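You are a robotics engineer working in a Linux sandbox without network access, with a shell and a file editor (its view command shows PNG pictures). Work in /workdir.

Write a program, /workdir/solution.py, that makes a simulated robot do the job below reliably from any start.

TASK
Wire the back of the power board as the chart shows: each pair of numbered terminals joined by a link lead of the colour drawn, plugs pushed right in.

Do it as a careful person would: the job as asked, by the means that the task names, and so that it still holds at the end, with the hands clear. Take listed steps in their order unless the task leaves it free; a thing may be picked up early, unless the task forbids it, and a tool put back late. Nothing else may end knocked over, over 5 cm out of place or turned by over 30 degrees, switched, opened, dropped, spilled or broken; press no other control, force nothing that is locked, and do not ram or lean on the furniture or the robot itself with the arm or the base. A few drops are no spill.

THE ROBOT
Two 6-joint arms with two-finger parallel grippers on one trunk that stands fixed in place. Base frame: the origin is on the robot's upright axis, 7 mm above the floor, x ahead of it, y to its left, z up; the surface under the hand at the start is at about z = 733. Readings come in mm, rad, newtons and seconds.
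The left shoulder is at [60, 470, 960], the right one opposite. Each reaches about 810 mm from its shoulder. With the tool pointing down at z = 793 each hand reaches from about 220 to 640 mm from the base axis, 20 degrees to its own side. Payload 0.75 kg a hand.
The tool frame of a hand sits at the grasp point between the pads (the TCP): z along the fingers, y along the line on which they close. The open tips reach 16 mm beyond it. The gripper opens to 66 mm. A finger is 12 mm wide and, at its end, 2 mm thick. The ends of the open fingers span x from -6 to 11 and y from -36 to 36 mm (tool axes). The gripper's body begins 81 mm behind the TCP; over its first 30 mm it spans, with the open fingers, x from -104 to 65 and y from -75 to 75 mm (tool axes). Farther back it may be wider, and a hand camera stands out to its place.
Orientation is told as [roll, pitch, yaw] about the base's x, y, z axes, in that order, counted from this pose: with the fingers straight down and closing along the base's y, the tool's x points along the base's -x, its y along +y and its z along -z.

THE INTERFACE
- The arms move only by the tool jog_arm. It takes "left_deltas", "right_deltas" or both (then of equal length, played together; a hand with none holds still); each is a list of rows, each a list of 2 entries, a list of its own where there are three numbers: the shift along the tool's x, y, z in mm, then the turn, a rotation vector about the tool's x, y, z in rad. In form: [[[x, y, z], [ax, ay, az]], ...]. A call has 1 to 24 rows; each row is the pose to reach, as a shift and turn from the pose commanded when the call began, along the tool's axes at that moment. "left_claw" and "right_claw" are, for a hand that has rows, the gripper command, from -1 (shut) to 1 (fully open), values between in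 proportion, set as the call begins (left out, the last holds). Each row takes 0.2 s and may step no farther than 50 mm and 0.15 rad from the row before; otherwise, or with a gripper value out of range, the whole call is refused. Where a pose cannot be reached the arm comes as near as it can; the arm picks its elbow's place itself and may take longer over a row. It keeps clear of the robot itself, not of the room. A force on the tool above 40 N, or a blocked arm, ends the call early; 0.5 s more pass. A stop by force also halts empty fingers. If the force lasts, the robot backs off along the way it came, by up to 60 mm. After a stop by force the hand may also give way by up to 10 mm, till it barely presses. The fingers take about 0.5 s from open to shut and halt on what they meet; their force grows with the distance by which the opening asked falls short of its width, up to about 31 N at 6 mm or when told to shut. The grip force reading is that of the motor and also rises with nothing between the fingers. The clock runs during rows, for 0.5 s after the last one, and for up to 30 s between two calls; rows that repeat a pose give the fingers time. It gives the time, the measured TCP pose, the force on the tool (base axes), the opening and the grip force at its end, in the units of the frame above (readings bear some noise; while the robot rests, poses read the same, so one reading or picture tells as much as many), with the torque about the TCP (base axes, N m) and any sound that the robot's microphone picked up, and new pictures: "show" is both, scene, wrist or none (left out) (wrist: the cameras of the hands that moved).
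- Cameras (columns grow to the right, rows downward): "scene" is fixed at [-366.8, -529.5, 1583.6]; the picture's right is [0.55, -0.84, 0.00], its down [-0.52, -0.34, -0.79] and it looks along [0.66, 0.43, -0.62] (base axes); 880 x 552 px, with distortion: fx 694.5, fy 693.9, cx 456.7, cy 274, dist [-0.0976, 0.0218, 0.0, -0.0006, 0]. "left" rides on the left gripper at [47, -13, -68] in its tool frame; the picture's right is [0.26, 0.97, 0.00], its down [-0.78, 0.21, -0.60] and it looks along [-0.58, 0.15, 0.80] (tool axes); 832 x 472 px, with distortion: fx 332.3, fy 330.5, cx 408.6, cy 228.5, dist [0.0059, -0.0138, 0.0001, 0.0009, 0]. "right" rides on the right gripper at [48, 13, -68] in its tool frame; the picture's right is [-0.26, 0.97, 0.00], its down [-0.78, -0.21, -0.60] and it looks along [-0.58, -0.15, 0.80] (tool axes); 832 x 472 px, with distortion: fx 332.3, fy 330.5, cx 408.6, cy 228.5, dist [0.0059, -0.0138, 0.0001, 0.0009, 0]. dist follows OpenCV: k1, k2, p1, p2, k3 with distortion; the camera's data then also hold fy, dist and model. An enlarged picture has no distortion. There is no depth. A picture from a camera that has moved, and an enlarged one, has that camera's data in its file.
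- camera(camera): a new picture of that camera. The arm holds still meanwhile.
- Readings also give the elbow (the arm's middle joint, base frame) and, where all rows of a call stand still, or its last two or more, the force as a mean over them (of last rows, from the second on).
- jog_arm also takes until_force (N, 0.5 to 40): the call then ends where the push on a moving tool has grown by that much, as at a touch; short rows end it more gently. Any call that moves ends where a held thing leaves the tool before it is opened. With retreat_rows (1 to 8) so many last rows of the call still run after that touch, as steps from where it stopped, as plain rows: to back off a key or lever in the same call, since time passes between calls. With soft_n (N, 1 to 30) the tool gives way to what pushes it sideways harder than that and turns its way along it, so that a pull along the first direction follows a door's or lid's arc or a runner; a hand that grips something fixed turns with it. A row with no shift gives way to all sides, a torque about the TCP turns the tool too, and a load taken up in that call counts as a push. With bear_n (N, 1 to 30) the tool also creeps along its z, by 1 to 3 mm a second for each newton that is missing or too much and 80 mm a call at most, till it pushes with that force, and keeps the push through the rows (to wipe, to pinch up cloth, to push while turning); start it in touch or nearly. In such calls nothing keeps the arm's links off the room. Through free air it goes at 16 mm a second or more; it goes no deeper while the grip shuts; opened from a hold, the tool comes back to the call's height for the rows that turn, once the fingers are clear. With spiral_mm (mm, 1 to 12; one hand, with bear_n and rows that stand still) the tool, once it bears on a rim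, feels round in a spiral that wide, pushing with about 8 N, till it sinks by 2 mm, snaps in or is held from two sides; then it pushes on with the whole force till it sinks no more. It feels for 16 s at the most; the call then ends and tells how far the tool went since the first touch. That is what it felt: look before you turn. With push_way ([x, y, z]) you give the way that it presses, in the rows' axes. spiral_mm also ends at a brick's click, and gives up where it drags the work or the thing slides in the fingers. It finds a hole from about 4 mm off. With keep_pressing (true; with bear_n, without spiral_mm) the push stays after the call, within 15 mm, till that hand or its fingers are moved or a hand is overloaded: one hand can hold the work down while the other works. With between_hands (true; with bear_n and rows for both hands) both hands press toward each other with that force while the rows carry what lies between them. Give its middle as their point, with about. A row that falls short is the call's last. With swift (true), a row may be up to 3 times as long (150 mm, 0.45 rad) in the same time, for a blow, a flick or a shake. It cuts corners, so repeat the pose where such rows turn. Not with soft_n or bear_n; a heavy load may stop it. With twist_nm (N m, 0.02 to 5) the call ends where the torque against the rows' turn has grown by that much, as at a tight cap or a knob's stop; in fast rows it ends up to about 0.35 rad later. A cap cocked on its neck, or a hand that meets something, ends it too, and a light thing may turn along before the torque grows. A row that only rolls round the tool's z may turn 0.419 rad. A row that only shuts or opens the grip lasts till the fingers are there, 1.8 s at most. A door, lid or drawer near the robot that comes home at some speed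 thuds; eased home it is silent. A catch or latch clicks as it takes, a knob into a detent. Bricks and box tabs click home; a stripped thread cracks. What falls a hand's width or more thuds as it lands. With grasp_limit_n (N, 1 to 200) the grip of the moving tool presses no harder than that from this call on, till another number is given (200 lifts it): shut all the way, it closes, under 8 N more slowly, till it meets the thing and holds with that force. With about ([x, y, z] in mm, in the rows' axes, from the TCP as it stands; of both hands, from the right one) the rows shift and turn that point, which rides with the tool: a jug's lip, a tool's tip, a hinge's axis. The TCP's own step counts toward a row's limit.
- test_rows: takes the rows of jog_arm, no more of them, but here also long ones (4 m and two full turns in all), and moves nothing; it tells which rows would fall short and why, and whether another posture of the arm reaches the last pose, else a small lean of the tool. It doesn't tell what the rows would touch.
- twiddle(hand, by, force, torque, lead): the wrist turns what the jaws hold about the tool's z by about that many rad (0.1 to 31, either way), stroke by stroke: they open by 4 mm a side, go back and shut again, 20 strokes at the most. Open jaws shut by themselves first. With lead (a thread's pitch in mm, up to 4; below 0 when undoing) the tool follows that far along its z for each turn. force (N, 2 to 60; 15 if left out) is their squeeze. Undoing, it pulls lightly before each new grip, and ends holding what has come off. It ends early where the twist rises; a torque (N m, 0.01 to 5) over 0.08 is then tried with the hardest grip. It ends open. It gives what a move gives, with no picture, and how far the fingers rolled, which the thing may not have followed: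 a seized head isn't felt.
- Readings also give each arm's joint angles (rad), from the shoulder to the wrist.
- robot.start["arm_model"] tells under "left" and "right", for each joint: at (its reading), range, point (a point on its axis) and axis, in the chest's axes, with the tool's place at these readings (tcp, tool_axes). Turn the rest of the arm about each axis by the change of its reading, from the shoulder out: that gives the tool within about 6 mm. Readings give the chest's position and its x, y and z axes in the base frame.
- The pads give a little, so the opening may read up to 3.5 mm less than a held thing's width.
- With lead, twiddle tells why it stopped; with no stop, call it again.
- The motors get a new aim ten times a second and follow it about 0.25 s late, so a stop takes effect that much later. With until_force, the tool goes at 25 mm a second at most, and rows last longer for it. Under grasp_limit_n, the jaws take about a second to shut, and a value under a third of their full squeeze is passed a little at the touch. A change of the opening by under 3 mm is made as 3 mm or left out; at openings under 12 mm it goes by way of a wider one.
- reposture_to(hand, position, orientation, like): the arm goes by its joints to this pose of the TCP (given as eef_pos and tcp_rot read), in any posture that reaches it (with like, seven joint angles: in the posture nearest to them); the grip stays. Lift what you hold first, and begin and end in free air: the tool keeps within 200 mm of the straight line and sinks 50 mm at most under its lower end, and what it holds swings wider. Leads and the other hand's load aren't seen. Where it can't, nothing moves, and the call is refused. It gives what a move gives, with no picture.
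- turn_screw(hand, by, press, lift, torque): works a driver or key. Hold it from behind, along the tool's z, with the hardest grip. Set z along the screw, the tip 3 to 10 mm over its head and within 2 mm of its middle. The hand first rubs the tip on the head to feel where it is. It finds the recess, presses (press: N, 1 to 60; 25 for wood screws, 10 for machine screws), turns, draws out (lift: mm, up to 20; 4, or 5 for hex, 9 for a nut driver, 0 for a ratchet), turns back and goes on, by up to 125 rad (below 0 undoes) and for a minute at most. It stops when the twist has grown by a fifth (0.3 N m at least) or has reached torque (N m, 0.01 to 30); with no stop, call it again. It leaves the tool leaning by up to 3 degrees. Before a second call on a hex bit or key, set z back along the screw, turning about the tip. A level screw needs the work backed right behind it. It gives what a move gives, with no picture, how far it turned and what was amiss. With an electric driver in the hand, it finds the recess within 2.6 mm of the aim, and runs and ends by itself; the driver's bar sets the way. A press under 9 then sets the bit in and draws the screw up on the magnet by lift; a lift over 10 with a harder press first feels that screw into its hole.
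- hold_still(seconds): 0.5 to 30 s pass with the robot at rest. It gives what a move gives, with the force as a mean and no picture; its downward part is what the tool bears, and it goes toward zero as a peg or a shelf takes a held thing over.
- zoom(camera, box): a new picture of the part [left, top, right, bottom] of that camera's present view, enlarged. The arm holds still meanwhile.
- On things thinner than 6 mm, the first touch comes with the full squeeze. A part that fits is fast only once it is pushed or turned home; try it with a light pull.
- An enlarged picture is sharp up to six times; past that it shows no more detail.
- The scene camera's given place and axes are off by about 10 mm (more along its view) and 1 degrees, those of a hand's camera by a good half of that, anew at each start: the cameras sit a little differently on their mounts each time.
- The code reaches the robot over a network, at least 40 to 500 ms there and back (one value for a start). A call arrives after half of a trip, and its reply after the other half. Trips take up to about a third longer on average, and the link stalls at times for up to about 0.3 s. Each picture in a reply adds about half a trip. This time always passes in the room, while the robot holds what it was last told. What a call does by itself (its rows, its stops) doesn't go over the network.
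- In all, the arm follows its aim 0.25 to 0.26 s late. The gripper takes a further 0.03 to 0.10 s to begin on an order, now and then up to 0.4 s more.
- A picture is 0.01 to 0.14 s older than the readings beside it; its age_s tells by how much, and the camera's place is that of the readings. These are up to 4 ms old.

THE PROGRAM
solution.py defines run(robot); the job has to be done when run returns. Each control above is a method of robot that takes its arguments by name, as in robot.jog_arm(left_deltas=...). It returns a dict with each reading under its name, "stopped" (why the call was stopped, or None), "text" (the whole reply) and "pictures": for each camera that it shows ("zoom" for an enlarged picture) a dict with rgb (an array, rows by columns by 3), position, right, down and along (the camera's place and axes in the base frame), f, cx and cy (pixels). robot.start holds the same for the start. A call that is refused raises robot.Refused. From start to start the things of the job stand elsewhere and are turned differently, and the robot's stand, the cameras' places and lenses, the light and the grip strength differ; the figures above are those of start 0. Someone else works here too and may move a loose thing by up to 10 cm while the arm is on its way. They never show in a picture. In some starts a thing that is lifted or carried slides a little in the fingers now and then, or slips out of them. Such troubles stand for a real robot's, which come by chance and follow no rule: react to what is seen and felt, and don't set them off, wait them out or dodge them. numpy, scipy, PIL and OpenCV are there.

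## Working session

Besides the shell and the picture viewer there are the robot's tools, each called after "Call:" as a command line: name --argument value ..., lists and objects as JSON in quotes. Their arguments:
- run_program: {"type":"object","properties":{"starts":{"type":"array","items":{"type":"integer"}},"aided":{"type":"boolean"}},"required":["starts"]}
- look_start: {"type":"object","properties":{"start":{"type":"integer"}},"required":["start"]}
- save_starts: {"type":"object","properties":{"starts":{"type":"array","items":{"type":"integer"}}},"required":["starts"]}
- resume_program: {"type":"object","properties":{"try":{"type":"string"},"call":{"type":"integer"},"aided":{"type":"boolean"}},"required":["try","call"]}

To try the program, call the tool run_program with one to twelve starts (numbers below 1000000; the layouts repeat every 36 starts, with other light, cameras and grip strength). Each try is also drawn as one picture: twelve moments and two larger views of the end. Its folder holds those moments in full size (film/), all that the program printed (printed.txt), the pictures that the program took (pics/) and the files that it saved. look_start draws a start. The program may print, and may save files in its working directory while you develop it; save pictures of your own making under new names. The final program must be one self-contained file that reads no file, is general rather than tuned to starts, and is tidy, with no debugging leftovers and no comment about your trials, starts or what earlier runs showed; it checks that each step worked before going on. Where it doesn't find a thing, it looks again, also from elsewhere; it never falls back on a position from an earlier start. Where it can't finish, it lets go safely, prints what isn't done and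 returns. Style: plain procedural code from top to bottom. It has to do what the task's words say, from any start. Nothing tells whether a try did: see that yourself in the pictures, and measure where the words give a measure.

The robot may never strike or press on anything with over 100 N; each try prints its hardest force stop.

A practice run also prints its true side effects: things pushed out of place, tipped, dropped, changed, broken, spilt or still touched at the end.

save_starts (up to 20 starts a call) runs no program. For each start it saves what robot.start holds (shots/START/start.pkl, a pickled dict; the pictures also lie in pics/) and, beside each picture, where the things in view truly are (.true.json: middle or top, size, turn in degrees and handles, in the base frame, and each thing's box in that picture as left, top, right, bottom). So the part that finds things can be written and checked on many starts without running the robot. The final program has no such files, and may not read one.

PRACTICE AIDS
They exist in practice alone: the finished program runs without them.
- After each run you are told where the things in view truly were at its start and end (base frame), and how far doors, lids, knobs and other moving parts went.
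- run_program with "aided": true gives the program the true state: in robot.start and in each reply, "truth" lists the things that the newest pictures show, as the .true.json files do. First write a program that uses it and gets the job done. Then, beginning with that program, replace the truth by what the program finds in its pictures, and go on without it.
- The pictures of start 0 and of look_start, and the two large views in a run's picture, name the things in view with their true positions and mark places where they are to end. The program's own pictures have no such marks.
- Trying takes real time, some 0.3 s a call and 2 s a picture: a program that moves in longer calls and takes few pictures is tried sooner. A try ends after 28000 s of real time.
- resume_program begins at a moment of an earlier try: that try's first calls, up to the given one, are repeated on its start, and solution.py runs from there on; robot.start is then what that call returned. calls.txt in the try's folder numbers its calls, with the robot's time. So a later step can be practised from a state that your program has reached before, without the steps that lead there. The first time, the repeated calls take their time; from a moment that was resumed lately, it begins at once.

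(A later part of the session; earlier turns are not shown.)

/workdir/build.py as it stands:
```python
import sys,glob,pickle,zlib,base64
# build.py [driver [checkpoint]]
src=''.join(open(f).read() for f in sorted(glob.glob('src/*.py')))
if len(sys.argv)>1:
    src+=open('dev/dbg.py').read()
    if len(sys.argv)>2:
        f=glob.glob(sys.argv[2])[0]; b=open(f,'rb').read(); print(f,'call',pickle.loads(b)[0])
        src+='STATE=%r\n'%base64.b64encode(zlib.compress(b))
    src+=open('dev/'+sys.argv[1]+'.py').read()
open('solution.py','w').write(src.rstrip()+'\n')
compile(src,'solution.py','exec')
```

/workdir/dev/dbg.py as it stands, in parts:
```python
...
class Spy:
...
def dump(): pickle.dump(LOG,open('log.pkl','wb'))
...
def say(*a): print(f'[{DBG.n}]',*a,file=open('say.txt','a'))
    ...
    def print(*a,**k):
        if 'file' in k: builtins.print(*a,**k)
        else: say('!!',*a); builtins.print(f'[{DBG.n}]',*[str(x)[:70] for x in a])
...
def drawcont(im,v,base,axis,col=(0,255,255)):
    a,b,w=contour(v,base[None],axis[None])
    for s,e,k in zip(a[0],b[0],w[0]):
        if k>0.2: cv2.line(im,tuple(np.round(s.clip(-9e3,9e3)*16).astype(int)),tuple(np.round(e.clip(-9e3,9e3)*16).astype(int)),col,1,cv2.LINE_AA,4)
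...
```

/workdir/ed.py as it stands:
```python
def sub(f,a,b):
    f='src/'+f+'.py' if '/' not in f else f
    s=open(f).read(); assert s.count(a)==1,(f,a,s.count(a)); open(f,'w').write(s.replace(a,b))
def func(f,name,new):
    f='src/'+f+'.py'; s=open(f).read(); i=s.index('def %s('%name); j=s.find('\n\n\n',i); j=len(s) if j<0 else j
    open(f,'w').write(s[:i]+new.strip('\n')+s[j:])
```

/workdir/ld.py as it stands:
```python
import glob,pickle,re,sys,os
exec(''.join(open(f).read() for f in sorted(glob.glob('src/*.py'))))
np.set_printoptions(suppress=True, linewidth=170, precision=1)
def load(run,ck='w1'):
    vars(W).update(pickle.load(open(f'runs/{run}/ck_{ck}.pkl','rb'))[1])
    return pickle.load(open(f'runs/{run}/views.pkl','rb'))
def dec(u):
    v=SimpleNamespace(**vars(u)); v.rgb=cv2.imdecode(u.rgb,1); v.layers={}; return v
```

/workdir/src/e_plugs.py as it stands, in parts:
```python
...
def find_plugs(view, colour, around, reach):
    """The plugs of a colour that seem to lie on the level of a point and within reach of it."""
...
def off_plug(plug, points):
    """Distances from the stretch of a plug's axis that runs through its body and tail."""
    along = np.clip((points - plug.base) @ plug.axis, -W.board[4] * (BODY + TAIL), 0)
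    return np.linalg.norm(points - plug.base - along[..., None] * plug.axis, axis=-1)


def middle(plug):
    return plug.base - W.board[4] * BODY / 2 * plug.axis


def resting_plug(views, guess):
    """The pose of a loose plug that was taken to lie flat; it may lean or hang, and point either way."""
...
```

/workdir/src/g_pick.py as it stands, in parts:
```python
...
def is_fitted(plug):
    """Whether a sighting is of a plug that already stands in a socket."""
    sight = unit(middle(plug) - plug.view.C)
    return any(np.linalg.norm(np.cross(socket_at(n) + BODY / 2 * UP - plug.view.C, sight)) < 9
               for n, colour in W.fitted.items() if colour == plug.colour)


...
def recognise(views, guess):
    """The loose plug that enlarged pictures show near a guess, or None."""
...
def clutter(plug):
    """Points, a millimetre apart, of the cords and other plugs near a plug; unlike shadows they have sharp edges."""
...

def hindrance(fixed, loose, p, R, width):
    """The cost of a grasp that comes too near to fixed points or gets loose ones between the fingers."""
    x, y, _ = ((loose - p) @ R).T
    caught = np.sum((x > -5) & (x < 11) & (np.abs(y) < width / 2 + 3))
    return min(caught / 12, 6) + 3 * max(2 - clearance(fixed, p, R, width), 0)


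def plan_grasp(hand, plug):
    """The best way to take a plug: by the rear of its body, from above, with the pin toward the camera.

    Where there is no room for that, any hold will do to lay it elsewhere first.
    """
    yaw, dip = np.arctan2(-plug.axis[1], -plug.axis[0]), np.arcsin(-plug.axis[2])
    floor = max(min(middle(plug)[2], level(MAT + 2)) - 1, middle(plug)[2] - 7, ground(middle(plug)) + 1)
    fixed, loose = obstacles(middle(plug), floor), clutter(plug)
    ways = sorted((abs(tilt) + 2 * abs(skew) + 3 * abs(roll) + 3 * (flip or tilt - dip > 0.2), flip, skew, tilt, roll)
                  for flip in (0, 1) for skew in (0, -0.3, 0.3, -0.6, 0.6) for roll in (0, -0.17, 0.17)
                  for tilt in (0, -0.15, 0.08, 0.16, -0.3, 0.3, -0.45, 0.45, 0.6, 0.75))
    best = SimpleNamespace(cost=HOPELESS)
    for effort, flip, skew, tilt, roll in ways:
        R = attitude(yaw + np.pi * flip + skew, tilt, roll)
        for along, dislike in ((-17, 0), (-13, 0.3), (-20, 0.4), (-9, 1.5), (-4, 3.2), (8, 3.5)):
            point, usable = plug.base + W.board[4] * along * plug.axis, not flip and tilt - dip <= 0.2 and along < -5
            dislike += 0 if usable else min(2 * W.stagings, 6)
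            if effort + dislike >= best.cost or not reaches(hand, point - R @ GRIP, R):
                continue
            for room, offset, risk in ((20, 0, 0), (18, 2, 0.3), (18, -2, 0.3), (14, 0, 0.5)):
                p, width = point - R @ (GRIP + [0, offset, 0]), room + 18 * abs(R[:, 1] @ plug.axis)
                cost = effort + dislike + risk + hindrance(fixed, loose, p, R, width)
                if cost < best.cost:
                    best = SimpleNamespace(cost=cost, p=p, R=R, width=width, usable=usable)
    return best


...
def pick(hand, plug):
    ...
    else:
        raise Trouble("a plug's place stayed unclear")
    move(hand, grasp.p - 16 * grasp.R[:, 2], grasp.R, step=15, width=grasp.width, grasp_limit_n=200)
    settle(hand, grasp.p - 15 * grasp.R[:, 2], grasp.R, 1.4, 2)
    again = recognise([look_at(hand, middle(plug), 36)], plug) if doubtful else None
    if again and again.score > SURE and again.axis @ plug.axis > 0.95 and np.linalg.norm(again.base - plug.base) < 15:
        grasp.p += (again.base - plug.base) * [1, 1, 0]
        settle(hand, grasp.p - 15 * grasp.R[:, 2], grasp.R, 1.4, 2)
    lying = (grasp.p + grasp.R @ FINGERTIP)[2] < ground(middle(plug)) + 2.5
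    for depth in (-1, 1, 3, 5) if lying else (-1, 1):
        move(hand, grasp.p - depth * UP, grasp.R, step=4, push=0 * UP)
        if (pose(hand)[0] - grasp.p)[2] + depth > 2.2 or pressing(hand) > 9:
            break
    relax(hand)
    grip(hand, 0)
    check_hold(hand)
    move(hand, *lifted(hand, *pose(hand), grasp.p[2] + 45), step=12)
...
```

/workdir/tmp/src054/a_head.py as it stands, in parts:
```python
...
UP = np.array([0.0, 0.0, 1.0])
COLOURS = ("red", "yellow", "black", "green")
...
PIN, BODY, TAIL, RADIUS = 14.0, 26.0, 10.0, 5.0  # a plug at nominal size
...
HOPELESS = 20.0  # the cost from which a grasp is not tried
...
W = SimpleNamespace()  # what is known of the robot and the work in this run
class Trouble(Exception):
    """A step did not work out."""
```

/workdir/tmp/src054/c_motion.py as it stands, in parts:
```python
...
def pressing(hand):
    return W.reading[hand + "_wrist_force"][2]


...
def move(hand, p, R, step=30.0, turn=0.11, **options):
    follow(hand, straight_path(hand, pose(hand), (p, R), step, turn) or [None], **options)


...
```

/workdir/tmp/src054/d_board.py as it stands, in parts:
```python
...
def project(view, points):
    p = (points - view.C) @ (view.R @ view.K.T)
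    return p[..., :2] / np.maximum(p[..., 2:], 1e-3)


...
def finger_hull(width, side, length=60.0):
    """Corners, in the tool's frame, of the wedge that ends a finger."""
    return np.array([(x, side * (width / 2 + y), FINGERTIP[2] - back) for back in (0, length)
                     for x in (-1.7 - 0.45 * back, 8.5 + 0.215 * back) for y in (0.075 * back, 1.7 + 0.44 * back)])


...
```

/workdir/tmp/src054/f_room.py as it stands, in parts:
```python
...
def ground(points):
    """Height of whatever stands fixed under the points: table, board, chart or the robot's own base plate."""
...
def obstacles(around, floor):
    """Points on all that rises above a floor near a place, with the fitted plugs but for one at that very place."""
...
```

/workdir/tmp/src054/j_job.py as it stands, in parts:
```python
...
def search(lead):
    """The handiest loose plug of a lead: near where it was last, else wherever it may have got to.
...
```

View /workdir/tmp/m2.png

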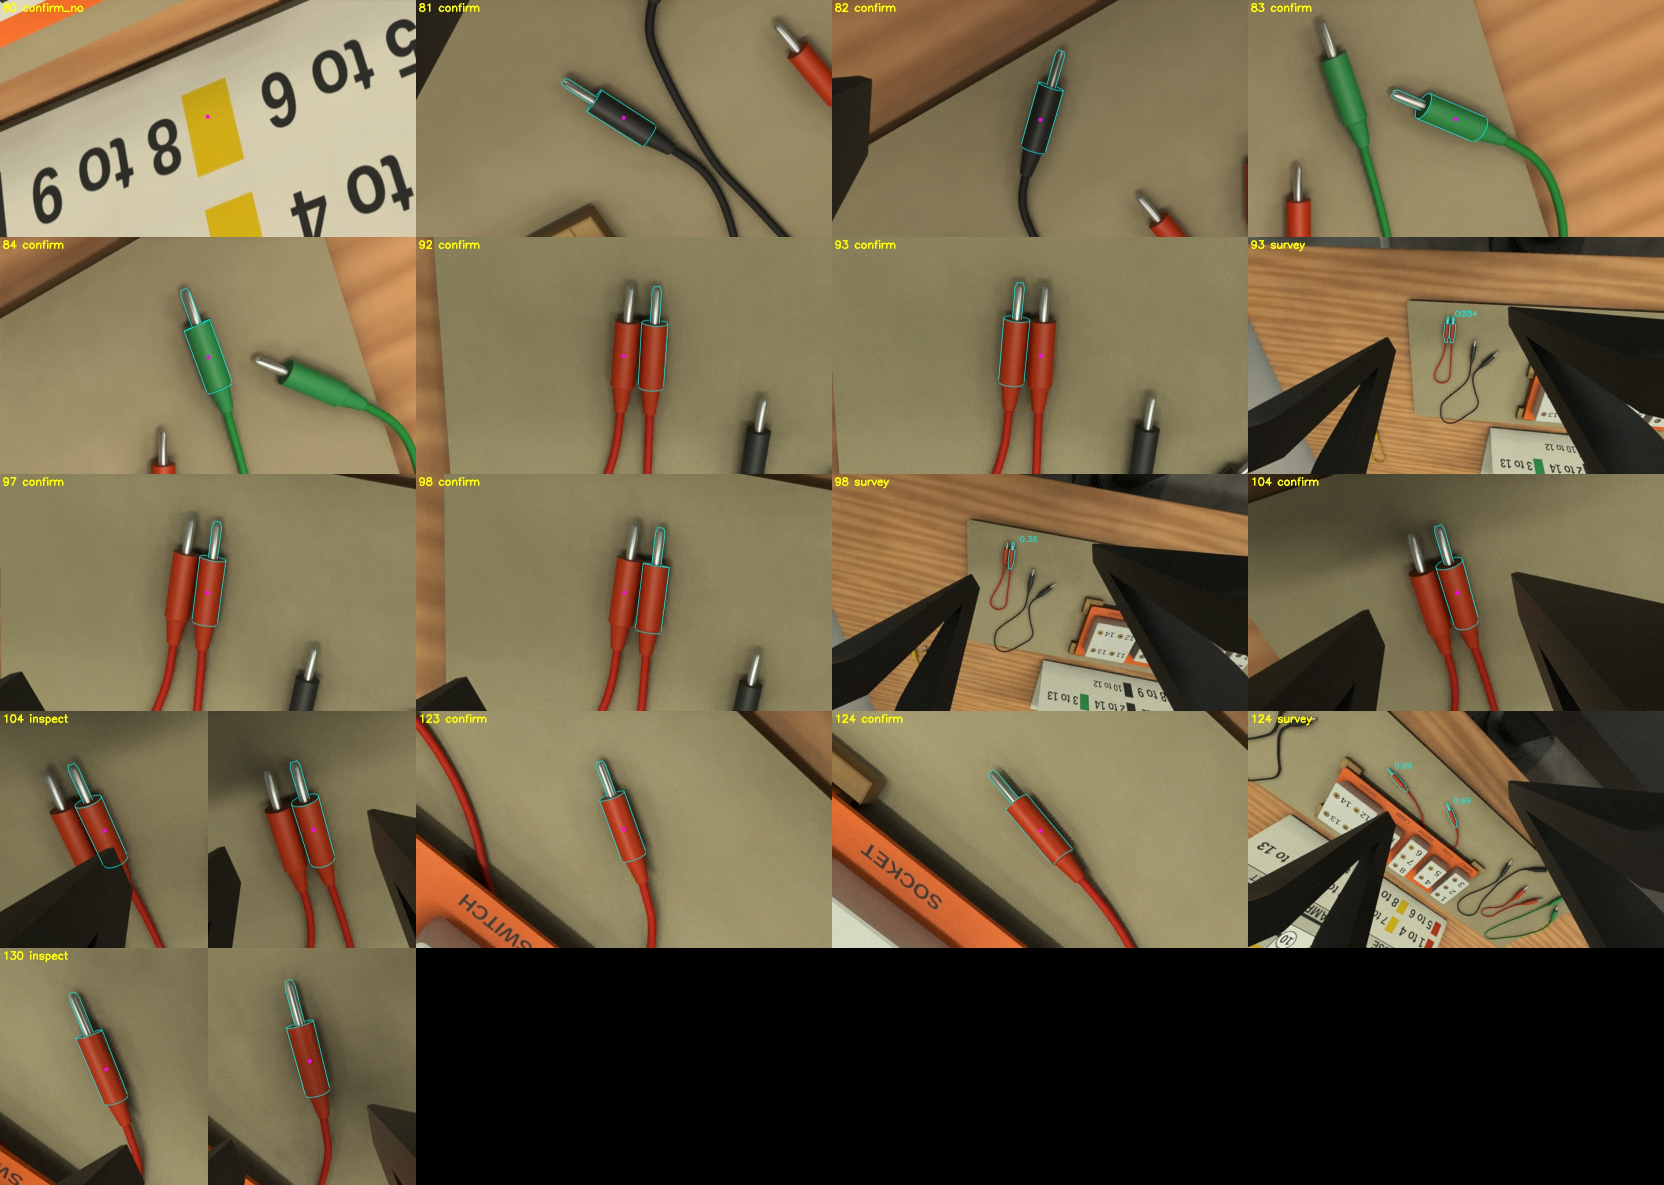

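View /workdir/tmp/m.png

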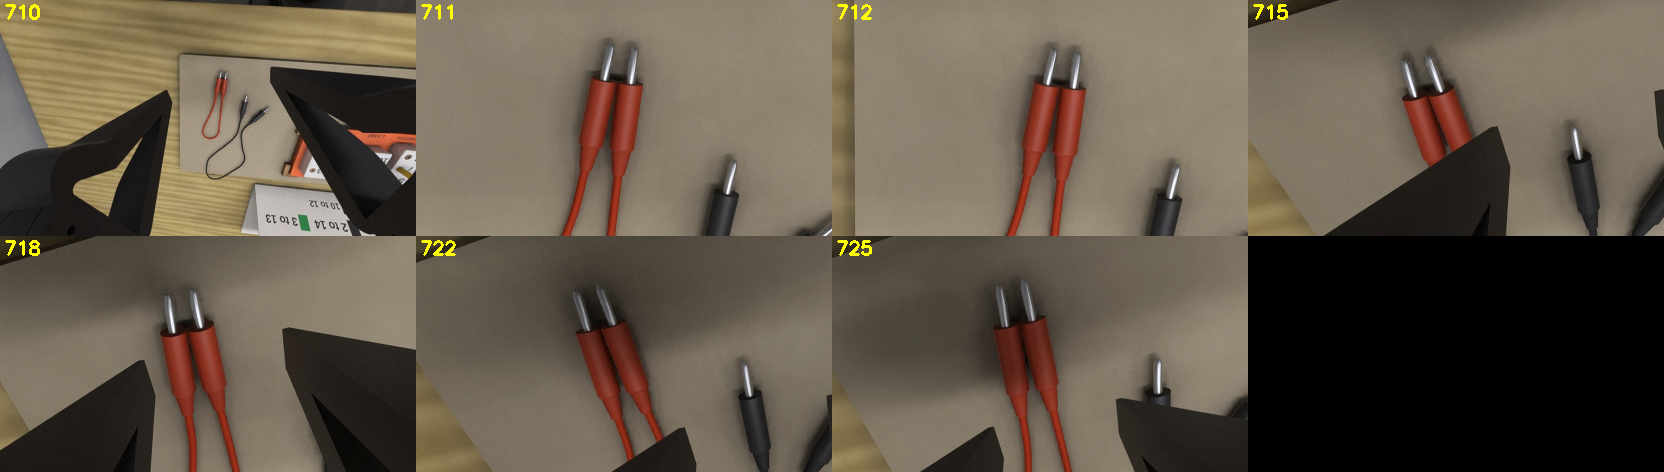

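```bash
cd /workdir && python3 - <<'E'
import glob,re,numpy as np
R=[]
for f in sorted(glob.glob('runs/04[3-6]_start*/say.txt')):
    L=open(f).read().splitlines(); first=None; on=False
    for l in L:
        if 'chosen' in l: on=True; first=None
        if on and first is None and ' at ' in l and 'push [' in l:
            m=[float(x) for x in re.search(r'miss \[(.*?)\]',l).group(1).split()]; F=eval(re.search(r'F (\[.*?\])',l).group(1)); first=(l.split(']')[0],m,F[2])
        if on and ('picked' in l or '!!' in l):
            on=False
            if first: R.append((f.split('/')[1],first,l[:60]))
print(len(R),np.percentile([r[1][2] for r in R],[5,50,90,95,99]))
for r in R:
    if r[1][2]>14 or r[1][1][2]>3.5: print(r)
E
sed -n 1,200p src/e_plugs.py
```

```text
458 [ 1.6    3.4    8.2   10.6   14.186]
('045_start1', ('[533', [1.11, -3.84, 11.34], 12.9), '[536] picked True w 8.5')
('045_start1', ('[700', [1.49, 0.52, 3.9], 4.6), '[703] picked True w 8.2')
('045_start1', ('[1422', [3.12, -5.55, 11.51], 12.9), '[1424] !! Socket 12: the left hand lost its plug')
('045_start11', ('[424', [4.35, 1.25, 8.96], 11.2), '[427] picked True w 8.4')
('045_start11', ('[849', [-0.37, -3.15, 3.88], 7.4), '[852] picked False w 1.9')
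('045_start17', ('[1080', [1.05, 0.34, 4.46], 3.0), '[1082] !! Socket 10: the right hand lost its plug')
('045_start17', ('[1117', [1.43, 0.9, 5.26], 5.7), '[1119] !! Socket 10: stopped in row 1 (right hand): the forc')
('045_start21', ('[578', [0.23, -0.38, 1.56], 14.3), '[581] picked True w 8.6')
('045_start21', ('[948', [0.16, -1.1, 0.94], 16.4), '[951] picked True w 8.5')
('045_start22', ('[1156', [-0.37, 0.27, 1.18], 15.6), '[1159] picked True w 8.3')
('045_start22', ('[1613', [1.16, 3.05, 7.74], 13.9), '[1616] picked True w 7.8')
('045_start23', ('[990', [0.74, 0.28, 0.87], 16.9), '[993] picked True w 8.3')
('045_start7', ('[559', [-0.55, 2.55, 4.61], 27.8), '[561] !! Socket 6: the right hand lost its plug')
('045_start8', ('[737', [-2.5, 0.91, -0.07], 14.1), '[740] picked True w 8.5')
('046_start58', ('[890', [0.52, 2.06, 4.37], 5.1), '[893] picked True w 8.5')
('046_start63', ('[1135', [0.84, 0.68, 5.25], 6.5), '[1138] picked True w 7.8')
('046_start67', ('[1238', [1.12, 0.33, 4.26], 6.2), '[1241] picked True w 8.4')
# ---------------------------------------------------------------- seeing plugs
# A plug's pose is its base, where the pin leaves the body, and its axis, along which the pin points.

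def tint(view, colour):
    """How much each pixel has of a lead's colour: about 0 around it, 1 on it, and NaN behind the fingers."""
    if colour not in view.layers:
        r, g, b = cv2.split(np.log(cv2.GaussianBlur(view.rgb.astype(np.float32), (0, 0), 0.7) + 12))
        most, least = np.maximum(np.maximum(r, g), b), np.minimum(np.minimum(r, g), b)
        if colour == "red":
            amount = r - g - 0.2 - 0.5 * np.maximum(g - b - 0.3, 0)
        elif colour == "yellow":
            amount = g - b - 0.2 - 1.5 * np.maximum(np.abs(r - g - 0.2) - 0.25, 0)
        elif colour == "green":
            amount = g - r
        else:
            amount = np.percentile(most, 80) - 0.15 - most - 1.5 * np.maximum(most - least - 0.25, 0)
        amount = np.maximum(amount / 0.7, 0)
        hidden = np.zeros(amount.shape, np.uint8)
        for side in (1, -1):
            fill_hull(hidden, project(view, view.tool[0] + finger_hull(view.width, side, 80) @ view.tool[1].T), 255)
        amount[cv2.dilate(hidden, None, iterations=int(view.K[0, 0] / 90)) > 0] = np.nan
        view.layers[colour] = amount
    return view.layers[colour]


def sample(image, pixels):
    return cv2.remap(image, pixels.astype(np.float32), None, cv2.INTER_LINEAR, borderValue=(np.nan,) * 3)


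def outline(view, base, axis, half):
    """Pixels on the outlines of many plugs, and outward steps of a millimetre from them.

    Each row of `half` tells a point of one half: how far along the axis, the radius there, and the angle from the
    flank round that circle toward the pin.
    """
    out, radius, angle = np.concatenate([half, np.multiply(half, [1, 1, -1]) + [0, 0, np.pi]]).T
    sight = unit(base - view.C)
    across = unit(np.cross(axis, sight))
    along = np.cross(sight, across)
    slant = np.abs(np.sum(axis * sight, 1, keepdims=True))
    places = W.board[4] * np.stack([out, radius * np.cos(angle), radius * np.sin(angle)], 1)
    points = base[:, None] + places @ np.stack([axis, across, slant * along], 1)
    normals = np.stack([np.cos(angle), np.sin(angle)], 1) @ np.stack([(slant + 0.05) * across, along], 1)
    pixels = project(view, points)
    return pixels, project(view, points + unit(normals)) - pixels


def likeness(view, colour, base, axis, reaches):
    """How well each of many poses fits the coloured body and tail of a plug in a picture, up to 1."""
    half = [(-t, RADIUS, 0) for t in np.linspace(1.5, BODY - 1.5, 9)] + [(0, RADIUS, a) for a in (0.6, 0.75, 0.9, 1.05)]
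    half += [(-BODY, RADIUS, -0.55)] + [(-BODY - t, 3.6 - 0.1 * t, 0) for t in (4, 6.5, 9)]
    image, (pixels, outward) = tint(view, colour), outline(view, base, axis, half)
    core, pin = (sample(image, project(view, base[:, None] + W.board[4] * out[:, None] * axis[:, None]))
                 for out in (np.linspace(-5, -32, 8), np.linspace(7, 12, 3)))
    mean = np.nansum(core, 1, keepdims=True) / (np.isfinite(core).sum(1, keepdims=True) + 1e-6)
    score = (-0.5 * np.nan_to_num(np.abs(core - mean)).mean(1) - np.maximum(0.6 - mean[:, 0], 0)
             - 0.4 * np.nan_to_num(np.clip(pin - mean + 0.4, 0, 0.4)).mean(1))
    for reach in reaches:
        step = sample(image, pixels - reach * outward) - sample(image, pixels + reach * outward)
        score += np.nan_to_num(np.tanh(step / 0.4), nan=0.3).mean(1) / len(reaches)
    return score


def edges(view, blur):
    """Each pixel's edge, as the cosine and sine of twice its direction, about as strong whatever its contrast."""
    if blur and blur not in view.layers:
        view.layers[blur] = cv2.GaussianBlur(edges(view, 0), (0, 0), blur) * np.hypot(1, blur / 1.1)
    elif blur not in view.layers:
        light = np.sqrt(view.rgb.astype(np.float32) + 10)
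        down, right = np.gradient(cv2.GaussianBlur(light, (0, 0), 1.3), axis=(0, 1))
        field = ((down - 1j * right) ** 2).sum(2)
        power = np.abs(field)
        shading = cv2.morphologyEx(power, cv2.MORPH_OPEN, disc(9))
        field /= cv2.dilate(power, disc(5)) + 12 * np.median(power) + 6 * shading + 1e-9
        view.layers[0] = cv2.merge([field.real, field.imag])
    return view.layers[blur]


def contour(view, base, axis):
    """The edges that many plugs show: pixels of both ends of each short piece, and how much it counts."""
    sight = unit(base - view.C)
    across = unit(np.cross(axis, sight))
    frame = np.stack([axis, across, np.cross(axis, across)], 1) * W.board[4]
    slant = np.sum(axis * sight, 1, keepdims=True)
    face, covered = np.clip(-12 * slant, 0, 1), 4.6 * slant / np.sqrt(1.0001 - slant ** 2)
    quarter, pin = np.linspace(0, np.pi / 2, 6), np.linspace(0, PIN - 2, 11)
    lines = [(np.linspace(1 - BODY, -8, 7), RADIUS, 0, 0.5), (np.linspace(-8, 0, 6), RADIUS, 0, 1),
             (0, RADIUS, quarter, 2 - 0.8 * face), (0, RADIUS, -0.7 * quarter, 2 * face),
             (0.4 - BODY, RADIUS - 0.2, quarter, 1), (pin, 1.75, 0, np.clip((pin[1:] - covered) / 1.2, 0, 1)),
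             (PIN - np.array([2, 1, 0, 0, 0]), [1.75, 1.45, 1.1, 1.1, 1.1], [0, 0.1, 0.3, 0.9, np.pi / 2], 3)]
    starts, ends, weights = [], [], []
    for out, radius, angle, weight in lines:
        for side in (1, -1):
            points = np.stack(np.broadcast_arrays(out, side * np.cos(angle) * radius, np.sin(angle) * radius), 1)
            starts.append(points[:-1])
            ends.append(points[1:])
            weights.append(weight * np.ones((len(base), len(points) - 1)))
    starts, ends = (base[:, None] + np.concatenate(points) @ frame for points in (starts, ends))
    return project(view, starts), project(view, ends), np.hstack(weights) * (ends[..., 2] > view.floor)


def traced(view, base, axis, blur):
    """How much of the contours of many plugs runs along edges, less what finds none."""
    starts, ends, weights = contour(view, base, axis)
    x, y = np.moveaxis(ends - starts, 2, 0)
    found = sample(edges(view, blur), (starts + ends) / 2)
    length = np.hypot(x, y) + 1e-6
    along = (found[..., 0] * (x * x - y * y) + found[..., 1] * 2 * x * y) / length ** 2
    millimetre = view.K[0, 0] / np.linalg.norm(base - view.C, axis=1)
    return np.nansum(weights * length * (np.clip(along, 0, 0.9) - 0.3), 1) / millimetre / 50


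def refine(rate, base, axis, spread, turn, rounds=14):
    """The pose near the given one that is rated best, by a shrinking random search."""
    rng = np.random.default_rng(0)
    best = mean = np.r_[base, axis]
    scatter = np.diag(np.r_[np.ones(3) * spread, np.ones(3) * turn] ** 2)
    for _ in range(rounds):
        poses = np.vstack([best, rng.multivariate_normal(mean, scatter, 400)])
        poses[:, 3:] = unit(poses[:, 3:])
        scores = rate(poses[:, :3], poses[:, 3:])
        elite = poses[np.argsort(-scores)[:40]]
        scatter = 0.15 * scatter + 0.85 * (elite - mean).T @ (elite - mean) / len(elite)
        best, mean = elite[0], elite.mean(0)
    return SimpleNamespace(base=best[:3], axis=best[3:], score=scores.max())


def best_fit(views, colour, guesses, unlikely):
    """The plug that fits enlarged pictures best, starting from groups of guessed bases and axes.

    A plug in plain view scores over 0.45, and one behind a cord about 0.25.
    """
    def rate(blur):
        def rated(base, axis):
            return np.mean([(1 if blur > 1 else 0.5) * likeness(view, colour, base, axis, (1.0,))
                            + traced(view, base, axis, blur) for view in views], 0) - unlikely(base, axis)
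        return rated

    def leading(fits, count):
        return sorted(fits, key=lambda fit: -fit.score)[:count]

    fits = []
    for bases, axes in guesses:
        scores = rate(4)(bases, axes)
        fits.append(SimpleNamespace(base=bases[scores.argmax()], axis=axes[scores.argmax()], score=scores.max()))
    fits = [refine(rate(2), fit.base, fit.axis, 0.8, 0.045, 5) for fit in leading(fits, 8)]
    plug = leading([refine(rate(len(views) - 1), fit.base, fit.axis, 0.35, 0.02, 10) for fit in leading(fits, 4)], 1)[0]
    plug.colour, plug.view = colour, views[-1]
    return plug


def disc(size):
    return cv2.getStructuringElement(cv2.MORPH_ELLIPSE, (size, size))


def find_plugs(view, colour, around, reach):
    """The plugs of a colour that seem to lie on the level of a point and within reach of it."""
    corner, size, half = around - [reach, reach, 0], int(2 * reach), W.board[4] * BODY / 2
    top = np.nan_to_num(top_view(view, corner, (size, size), 1.0, tint(view, colour)))
    blob = cv2.erode(top, disc(5)) - cv2.morphologyEx(top, cv2.MORPH_OPEN, disc(25))
    blob[::2] = blob[:, ::2] = 0
    rows, columns = np.nonzero((blob > 0.2) & (top > 0.5))
    seeds = corner + np.stack([columns, rows, 0 * rows], 1)[np.argsort(-blob[rows, columns])[:2500]]
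    if not len(seeds):
        return []
    axes = np.array([heading(yaw) for yaw in np.arange(24) * np.pi / 12])
    scores = np.array([likeness(view, colour, seeds + half * axis, 0 * seeds + axis, (2.0,)) for axis in axes])
    plugs = []
    while scores.max() > 0.35 and len(plugs) < 3 + reach / 18:
        way, seed = np.unravel_index(scores.argmax(), scores.shape)
        plug = max((refine(lambda b, a: likeness(view, colour, b, a, (1.0, 2.0)), seeds[seed] + half * axis, axis,
                           [2, 2, 0], [0.12, 0.12, 0], 5) for axis in (axes[way], -axes[way])), key=lambda p: p.score)
        plug.colour, plug.view = colour, view
        plugs.append(plug)
        scores[:, (off_plug(plug, seeds) < 6) | (np.linalg.norm(seeds - seeds[seed], axis=1) < 4)] = 0
    return plugs


def off_plug(plug, points):
    """Distances from the stretch of a plug's axis that runs through its body and tail."""
    along = np.clip((points - plug.base) @ plug.axis, -W.board[4] * (BODY + TAIL), 0)
    return np.linalg.norm(points - plug.base - along[..., None] * plug.axis, axis=-1)


def middle(plug):
    return plug.base - W.board[4] * BODY / 2 * plug.axis


def resting_plug(views, guess):
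    """The pose of a loose plug that was taken to lie flat; it may lean or hang, and point either way."""
    out, radius = W.board[4] * np.array([[PIN, 0, -BODY / 2, -BODY, -BODY - TAIL], [1.1, RADIUS, RADIUS, RADIUS, 2.6]])

    def unlikely(base, axis):
        points = (base[:, None] + out[:, None] * axis[:, None]).reshape(-1, 3)
        gaps = (points[:, 2] - ground(points)).reshape(-1, 5) - radius * np.hypot(axis[:, :1], axis[:, 1:2])
        return 0.04 * np.log1p((gaps.min(1) / 3) ** 2) + 0.015 * np.log1p((axis[:, 2] / 0.1) ** 2)

    sight = unit(middle(guess) - guess.view.C)
    across = unit(np.cross(guess.axis, sight))
    along, aside, rise = np.mgrid[-10:11:2.0, -3:4:1.5, -18:56:6.0].reshape(3, -1, 1)
```

```bash
cd /workdir && sed -n 200,215p src/e_plugs.py; cat > /tmp/e1.py <<'E'
from ed import *
sub('g_pick','''def hindrance(''','''def neighbours(plug):
    """Points along the tops of other plugs that lie right beside a plug; a finger must not come down on these."""
    ridge = W.board[4] * np.array([(out, RADIUS * (out <= 0)) for out in np.arange(-BODY, PIN, 2)])
    points = [np.empty((0, 3))]
    for colour in COLOURS:
        for guess in find_plugs(plug.view, colour, middle(plug), 35):
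            if guess.score > 0.5 and 7 < off_plug(plug, middle(guess)) < 22 and not is_fitted(guess):
                other = resting_plug([plug.view], guess)
                if other.score > 0.3 and off_plug(plug, middle(other)) > 7:
                    points.append(other.base + ridge @ [other.axis, UP])
    return np.concatenate(points)


def hindrance(''')
E
PYTHONPATH=. python3 /tmp/e1.py
cat > t74.py <<'E'
from ld import *
import ld,time
out=[]
for run in sys.argv[2:]:
    V=load(run,'c' if run.startswith('055') else 'w1'); W.fitted={}
    I=[e for e in V if e[1]=='inspect']
    for a,b in zip(I[::2],I[1::2]):
        vs=[dec(a[2]),dec(b[2])]; k=b[4]
        plug=recognise(vs,SimpleNamespace(base=k['base'],axis=k['axis'],colour=k['colour'],view=vs[1],score=.5))
        if plug is None: continue
        t=time.time(); N=[]
        for colour in COLOURS:
            for g in find_plugs(plug.view,colour,middle(plug),35):
                if 7<off_plug(plug,middle(g))<22:
                    o=resting_plug([plug.view],g); N.append((colour,g.score,o.score,o.base,o.axis,off_plug(plug,middle(o)),g.base,g.axis))
        out.append((run,k['n'],plug.colour,plug.base,plug.axis,plug.score,N,b[2],time.time()-t))
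pickle.dump(out,open(sys.argv[1],'wb'))
E
export OMP_NUM_THREADS=1; python3 t74.py tmp/nb1.pkl 055_start7 055_start79 046_start{37,54,58,60,61,62} & python3 t74.py tmp/nb2.pkl 045_start7 046_start{63,64,65,66,67,68}; wait
```

```text
    along, aside, rise = np.mgrid[-10:11:2.0, -3:4:1.5, -18:56:6.0].reshape(3, -1, 1)
    middles = middle(guess) + along * np.cross(sight, across) + aside * across + rise * sight / min(sight[2], -0.5)
    axes = [from_rotvec(turn * across) @ guess.axis for turn in np.arange(24) * np.pi / 12]
    guesses = [(middles + W.board[4] * BODY / 2 * axis, 0 * middles + axis)
               for axis in axes if abs(axis @ sight) < 0.95]
    plug = best_fit(views, guess.colour, guesses, unlikely)
    if plug.colour == "black" and not any(gleams(view, plug) for view in views):
        plug.score *= 0.5
    return plug


def gleams(view, plug):
    """Whether a black plug has the bright steel pin that tells it from a shadow."""
    out, aside = np.mgrid[3:12:1.0, -1.2:1.3:0.3][..., None]
    pin = plug.base + out * plug.axis + aside * unit(np.cross(plug.axis, plug.base - view.C))
    steel, body = (np.log(sample(view.rgb.astype(np.float32), project(view, points)) + 12)
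```

```bash
cd /workdir && cat > t75.py <<'E'
from ld import *
load('055_start7','c'); O=pickle.load(open('tmp/nb1.pkl','rb'))+pickle.load(open('tmp/nb2.pkl','rb'))
print(len(O),np.mean([o[-1] for o in O]),sum(len(o[6]) for o in O),sum(n[1]>.5 for o in O for n in o[6]))
ims=[]
for run,n,c,b,a,s,N,u,t in O:
    N=[x for x in N if x[2]>.2 and x[5]>7]
    if not N: continue
    W.board=u.board; v=dec(u); im=v.rgb.copy(); drawcont(im,v,b,a)
    for x in N: drawcont(im,v,x[3],x[4],(255,0,255))
    im=cv2.resize(im[:,150:682],(300,266),interpolation=cv2.INTER_AREA); cv2.putText(im,run[1:3]+'_'+run[9:]+' %d'%n,(3,14),0,.5,(255,255,0),1)
    for i,x in enumerate(N): cv2.putText(im,'%s %.2f %.2f'%x[:3],(3,260-16*i),0,.5,(255,255,255),1)
    ims.append(im)
ims+=[0*ims[0]]*(-len(ims)%6); cv2.imwrite('tmp/m.png',np.vstack([np.hstack(ims[i:i+6]) for i in range(0,len(ims),6)])[...,::-1])
E
OMP_NUM_THREADS=1 python3 t75.py
```

```text
239 0.3830855092244168 121 85Traceback (most recent call last):
  File "/workdir/t75.py", line 8, in <module>
    W.board=u.board; v=dec(u); im=v.rgb.copy(); drawcont(im,v,b,a)
                                                ^^^^^^^^
NameError: name 'drawcont' is not defined
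```

View /workdir/tmp/m.png

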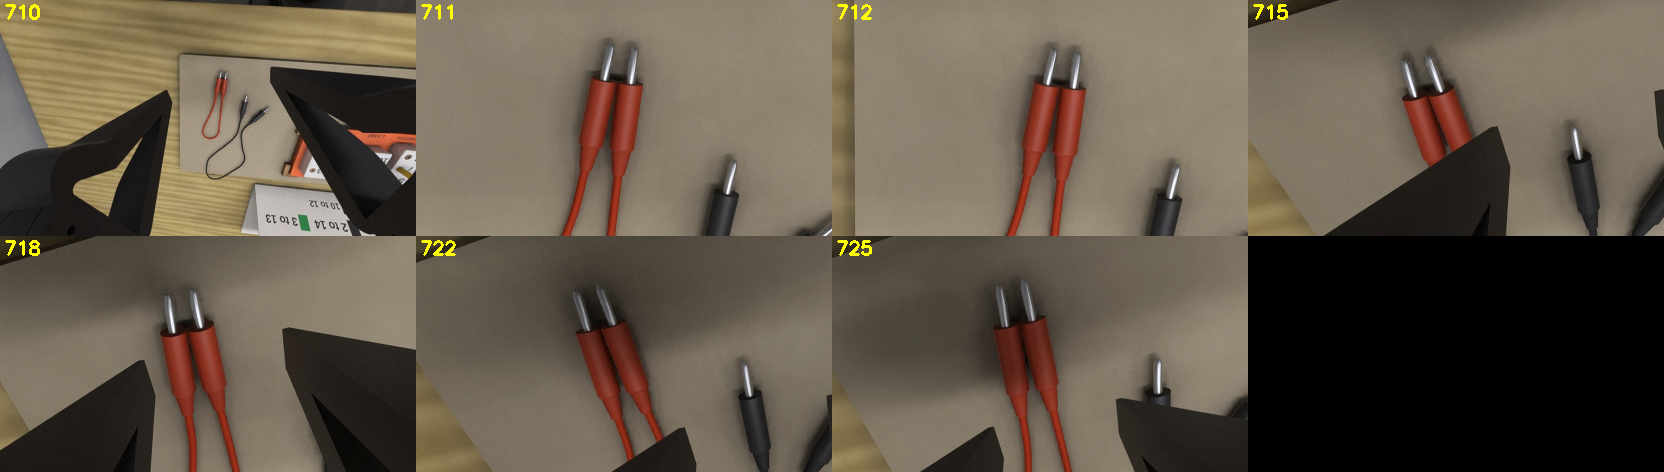

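```bash
cd /workdir && sed -n '/^def drawcont/,/cv2.line/p' dev/dbg.py >> ld.py; OMP_NUM_THREADS=1 python3 t75.py
```

```text
239 0.3830855092244168 121 85
```

View /workdir/tmp/m.png

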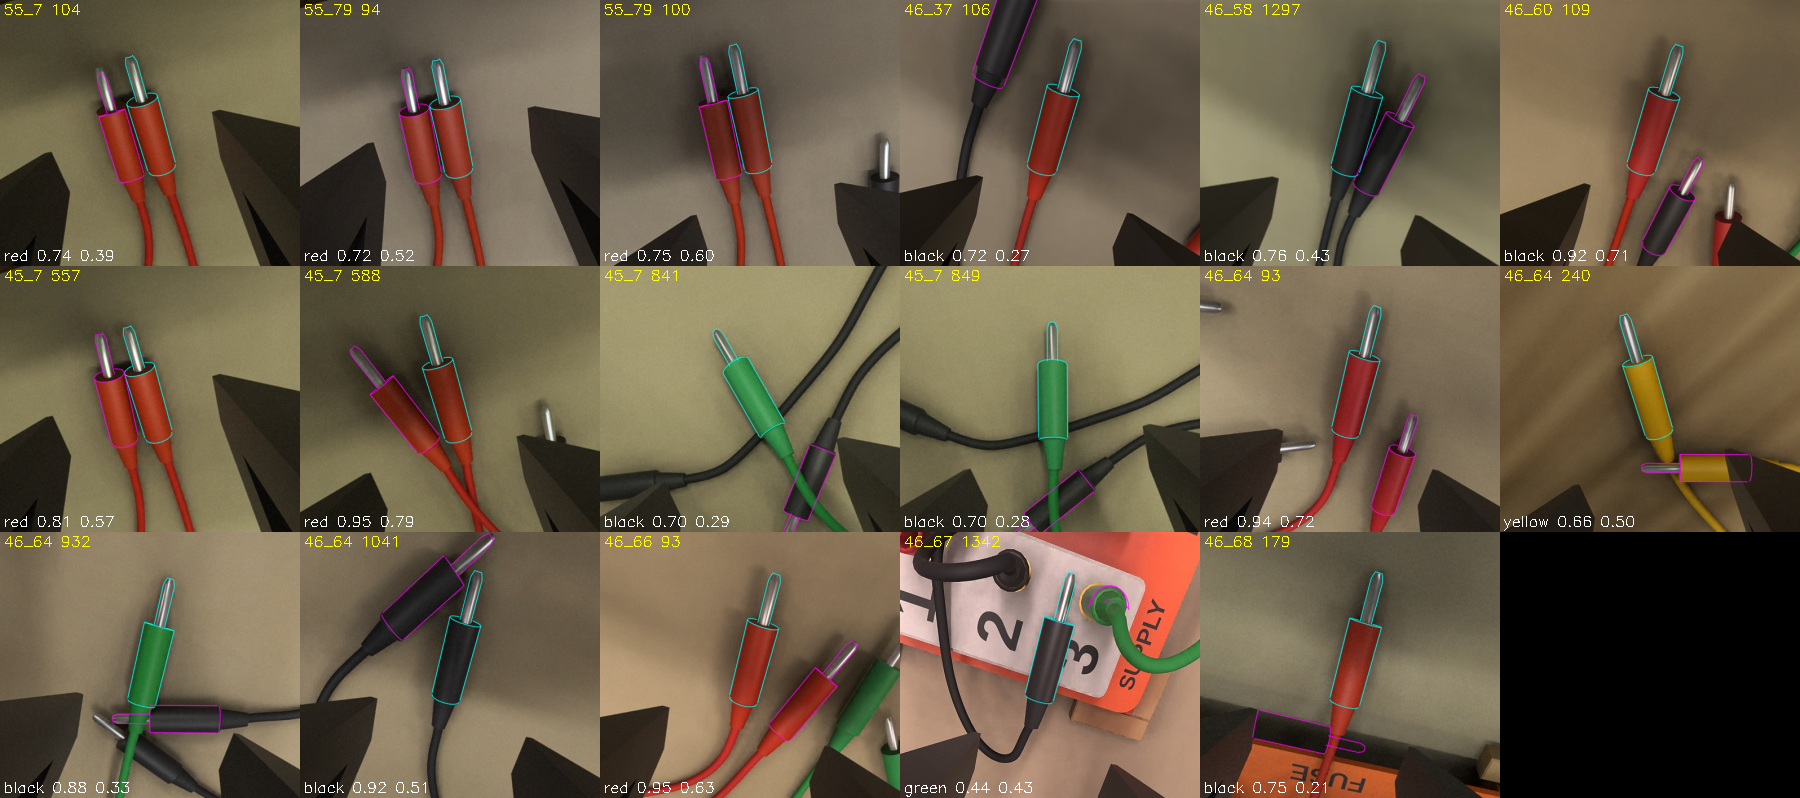

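```bash
cd /workdir && cat > /tmp/e1.py <<'E'
from ed import *
sub('g_pick','''                if other.score > 0.3 and off_plug(plug, middle(other)) > 7:
                    points.append(other.base + ridge @ [other.axis, UP])
''','''                if other.score > 0.25 and off_plug(plug, middle(other)) > 7:
                    sight, step = middle(other) - plug.view.C, np.clip((middle(plug) - middle(other))[2], -3, 3)
                    points.append(other.base + step * sight / sight[2] + ridge @ [other.axis, UP])
''')
sub('g_pick',"    fixed, loose = obstacles(middle(plug), floor), clutter(plug)","    fixed, loose = np.concatenate([obstacles(middle(plug), floor), neighbours(plug)]), clutter(plug)")
sub('g_pick',"(18, -2, 0.3), (14, 0, 0.5)):","(18, -2, 0.3), (14 if along < 0 else 10, 0, 0.5)):")
sub('g_pick','''    lying = (grasp.p''','''    move(hand, grasp.p - 5 * grasp.R[:, 2], grasp.R, step=4, push=0 * UP)
    if pressing(hand) > 16:
        raise Trouble("a finger came down on something beside a plug")
    lying = (grasp.p''')
E
PYTHONPATH=. python3 /tmp/e1.py
cat > t76.py <<'E'
from ld import *
import ld
O=pickle.load(open('tmp/nb1.pkl','rb'))+pickle.load(open('tmp/nb2.pkl','rb')); ims=[]
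for run,n,c,b,a,s,N,u,t in O:
    if not [x for x in N if x[2]>.25 and x[5]>7 and x[1]>.5]: continue
    vars(W).update(pickle.load(open(f'runs/{run}/ck_%s.pkl'%('c' if run.startswith('055') else 'w1'),'rb'))[1]); W.fitted={}; W.stagings=0
    v=dec(u); plug=SimpleNamespace(base=b,axis=a,colour=c,view=v,score=s); im=v.rgb.copy(); txt=[]
    for f,col in ((lambda p:np.empty((0,3)),(255,0,255)),(neighbours,(0,255,255))):
        ld.neighbours=f; g=plan_grasp(v.hand,plug); txt.append('%.1f'%g.cost)
        if g.cost<HOPELESS:
            txt[-1]+='UN'[1-g.usable]
            for sd in (1,-1): cv2.polylines(im,[project(v,g.p+finger_hull(g.width,sd)[[0,1,3,2]]@g.R.T+5*UP).astype(np.int32)],True,col,2)
    im=cv2.resize(im[:,150:682],(300,266),interpolation=cv2.INTER_AREA); cv2.putText(im,' > '.join(txt),(3,260),0,.6,(255,255,255),2); ims.append(im)
ims+=[0*ims[0]]*(-len(ims)%5); cv2.imwrite('tmp/m.png',np.vstack([np.hstack(ims[i:i+5]) for i in range(0,len(ims),5)])[...,::-1])
E
OMP_NUM_THREADS=1 python3 t76.py
```

```text
(no output)
```

View /workdir/tmp/m.png

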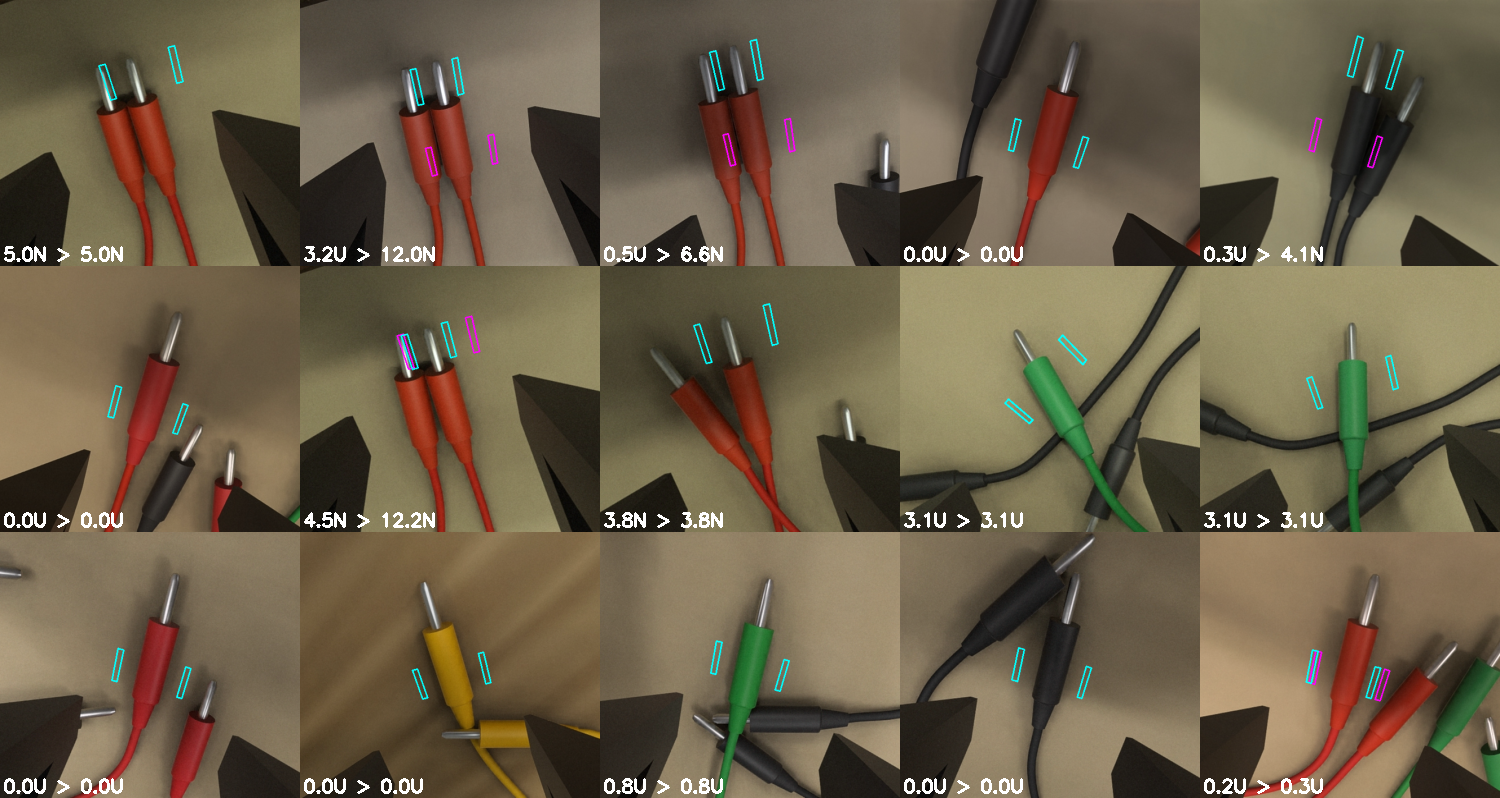

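```bash
cd /workdir && python3 - <<'E'
from ld import *
load('055_start7','c'); o=pickle.load(open('tmp/nb1.pkl','rb'))[0]; print(o[3],o[6])
E
cat > /tmp/e1.py <<'E'
from ed import *
sub('g_pick','''                    sight, step = middle(other) - plug.view.C, np.clip((middle(plug) - middle(other))[2], -3, 3)
                    points.append(other.base + step * sight / sight[2] + ridge @ [other.axis, UP])
''','''                    sight, seen = middle(other) - plug.view.C, middle(other)[2]
                    height = max(np.clip(middle(plug)[2], seen - 3, seen + 3), ground(middle(other)) + RADIUS)
                    points.append(other.base + (height - seen) * sight / sight[2] + ridge @ [other.axis, UP])
''')
sub('g_pick',"(-4, 3.2), (8, 3.5)):","(-4, 3.2), (8, 3.5), (11, 4.5)):")
E
PYTHONPATH=. python3 /tmp/e1.py; OMP_NUM_THREADS=1 python3 t76.py; python3 build.py e26
```

```text
[ 326.6 -384.8  751. ] [('red', np.float64(0.7440251953914055), np.float64(0.3856325769332348), array([ 334.4, -398.6,  733.7]), array([-0.9,  0. , -0.3]), np.float64(18.78587676351515), array([ 328.4, -395.1,  751.1]), array([-1. ,  0.1,  0. ]))]
```

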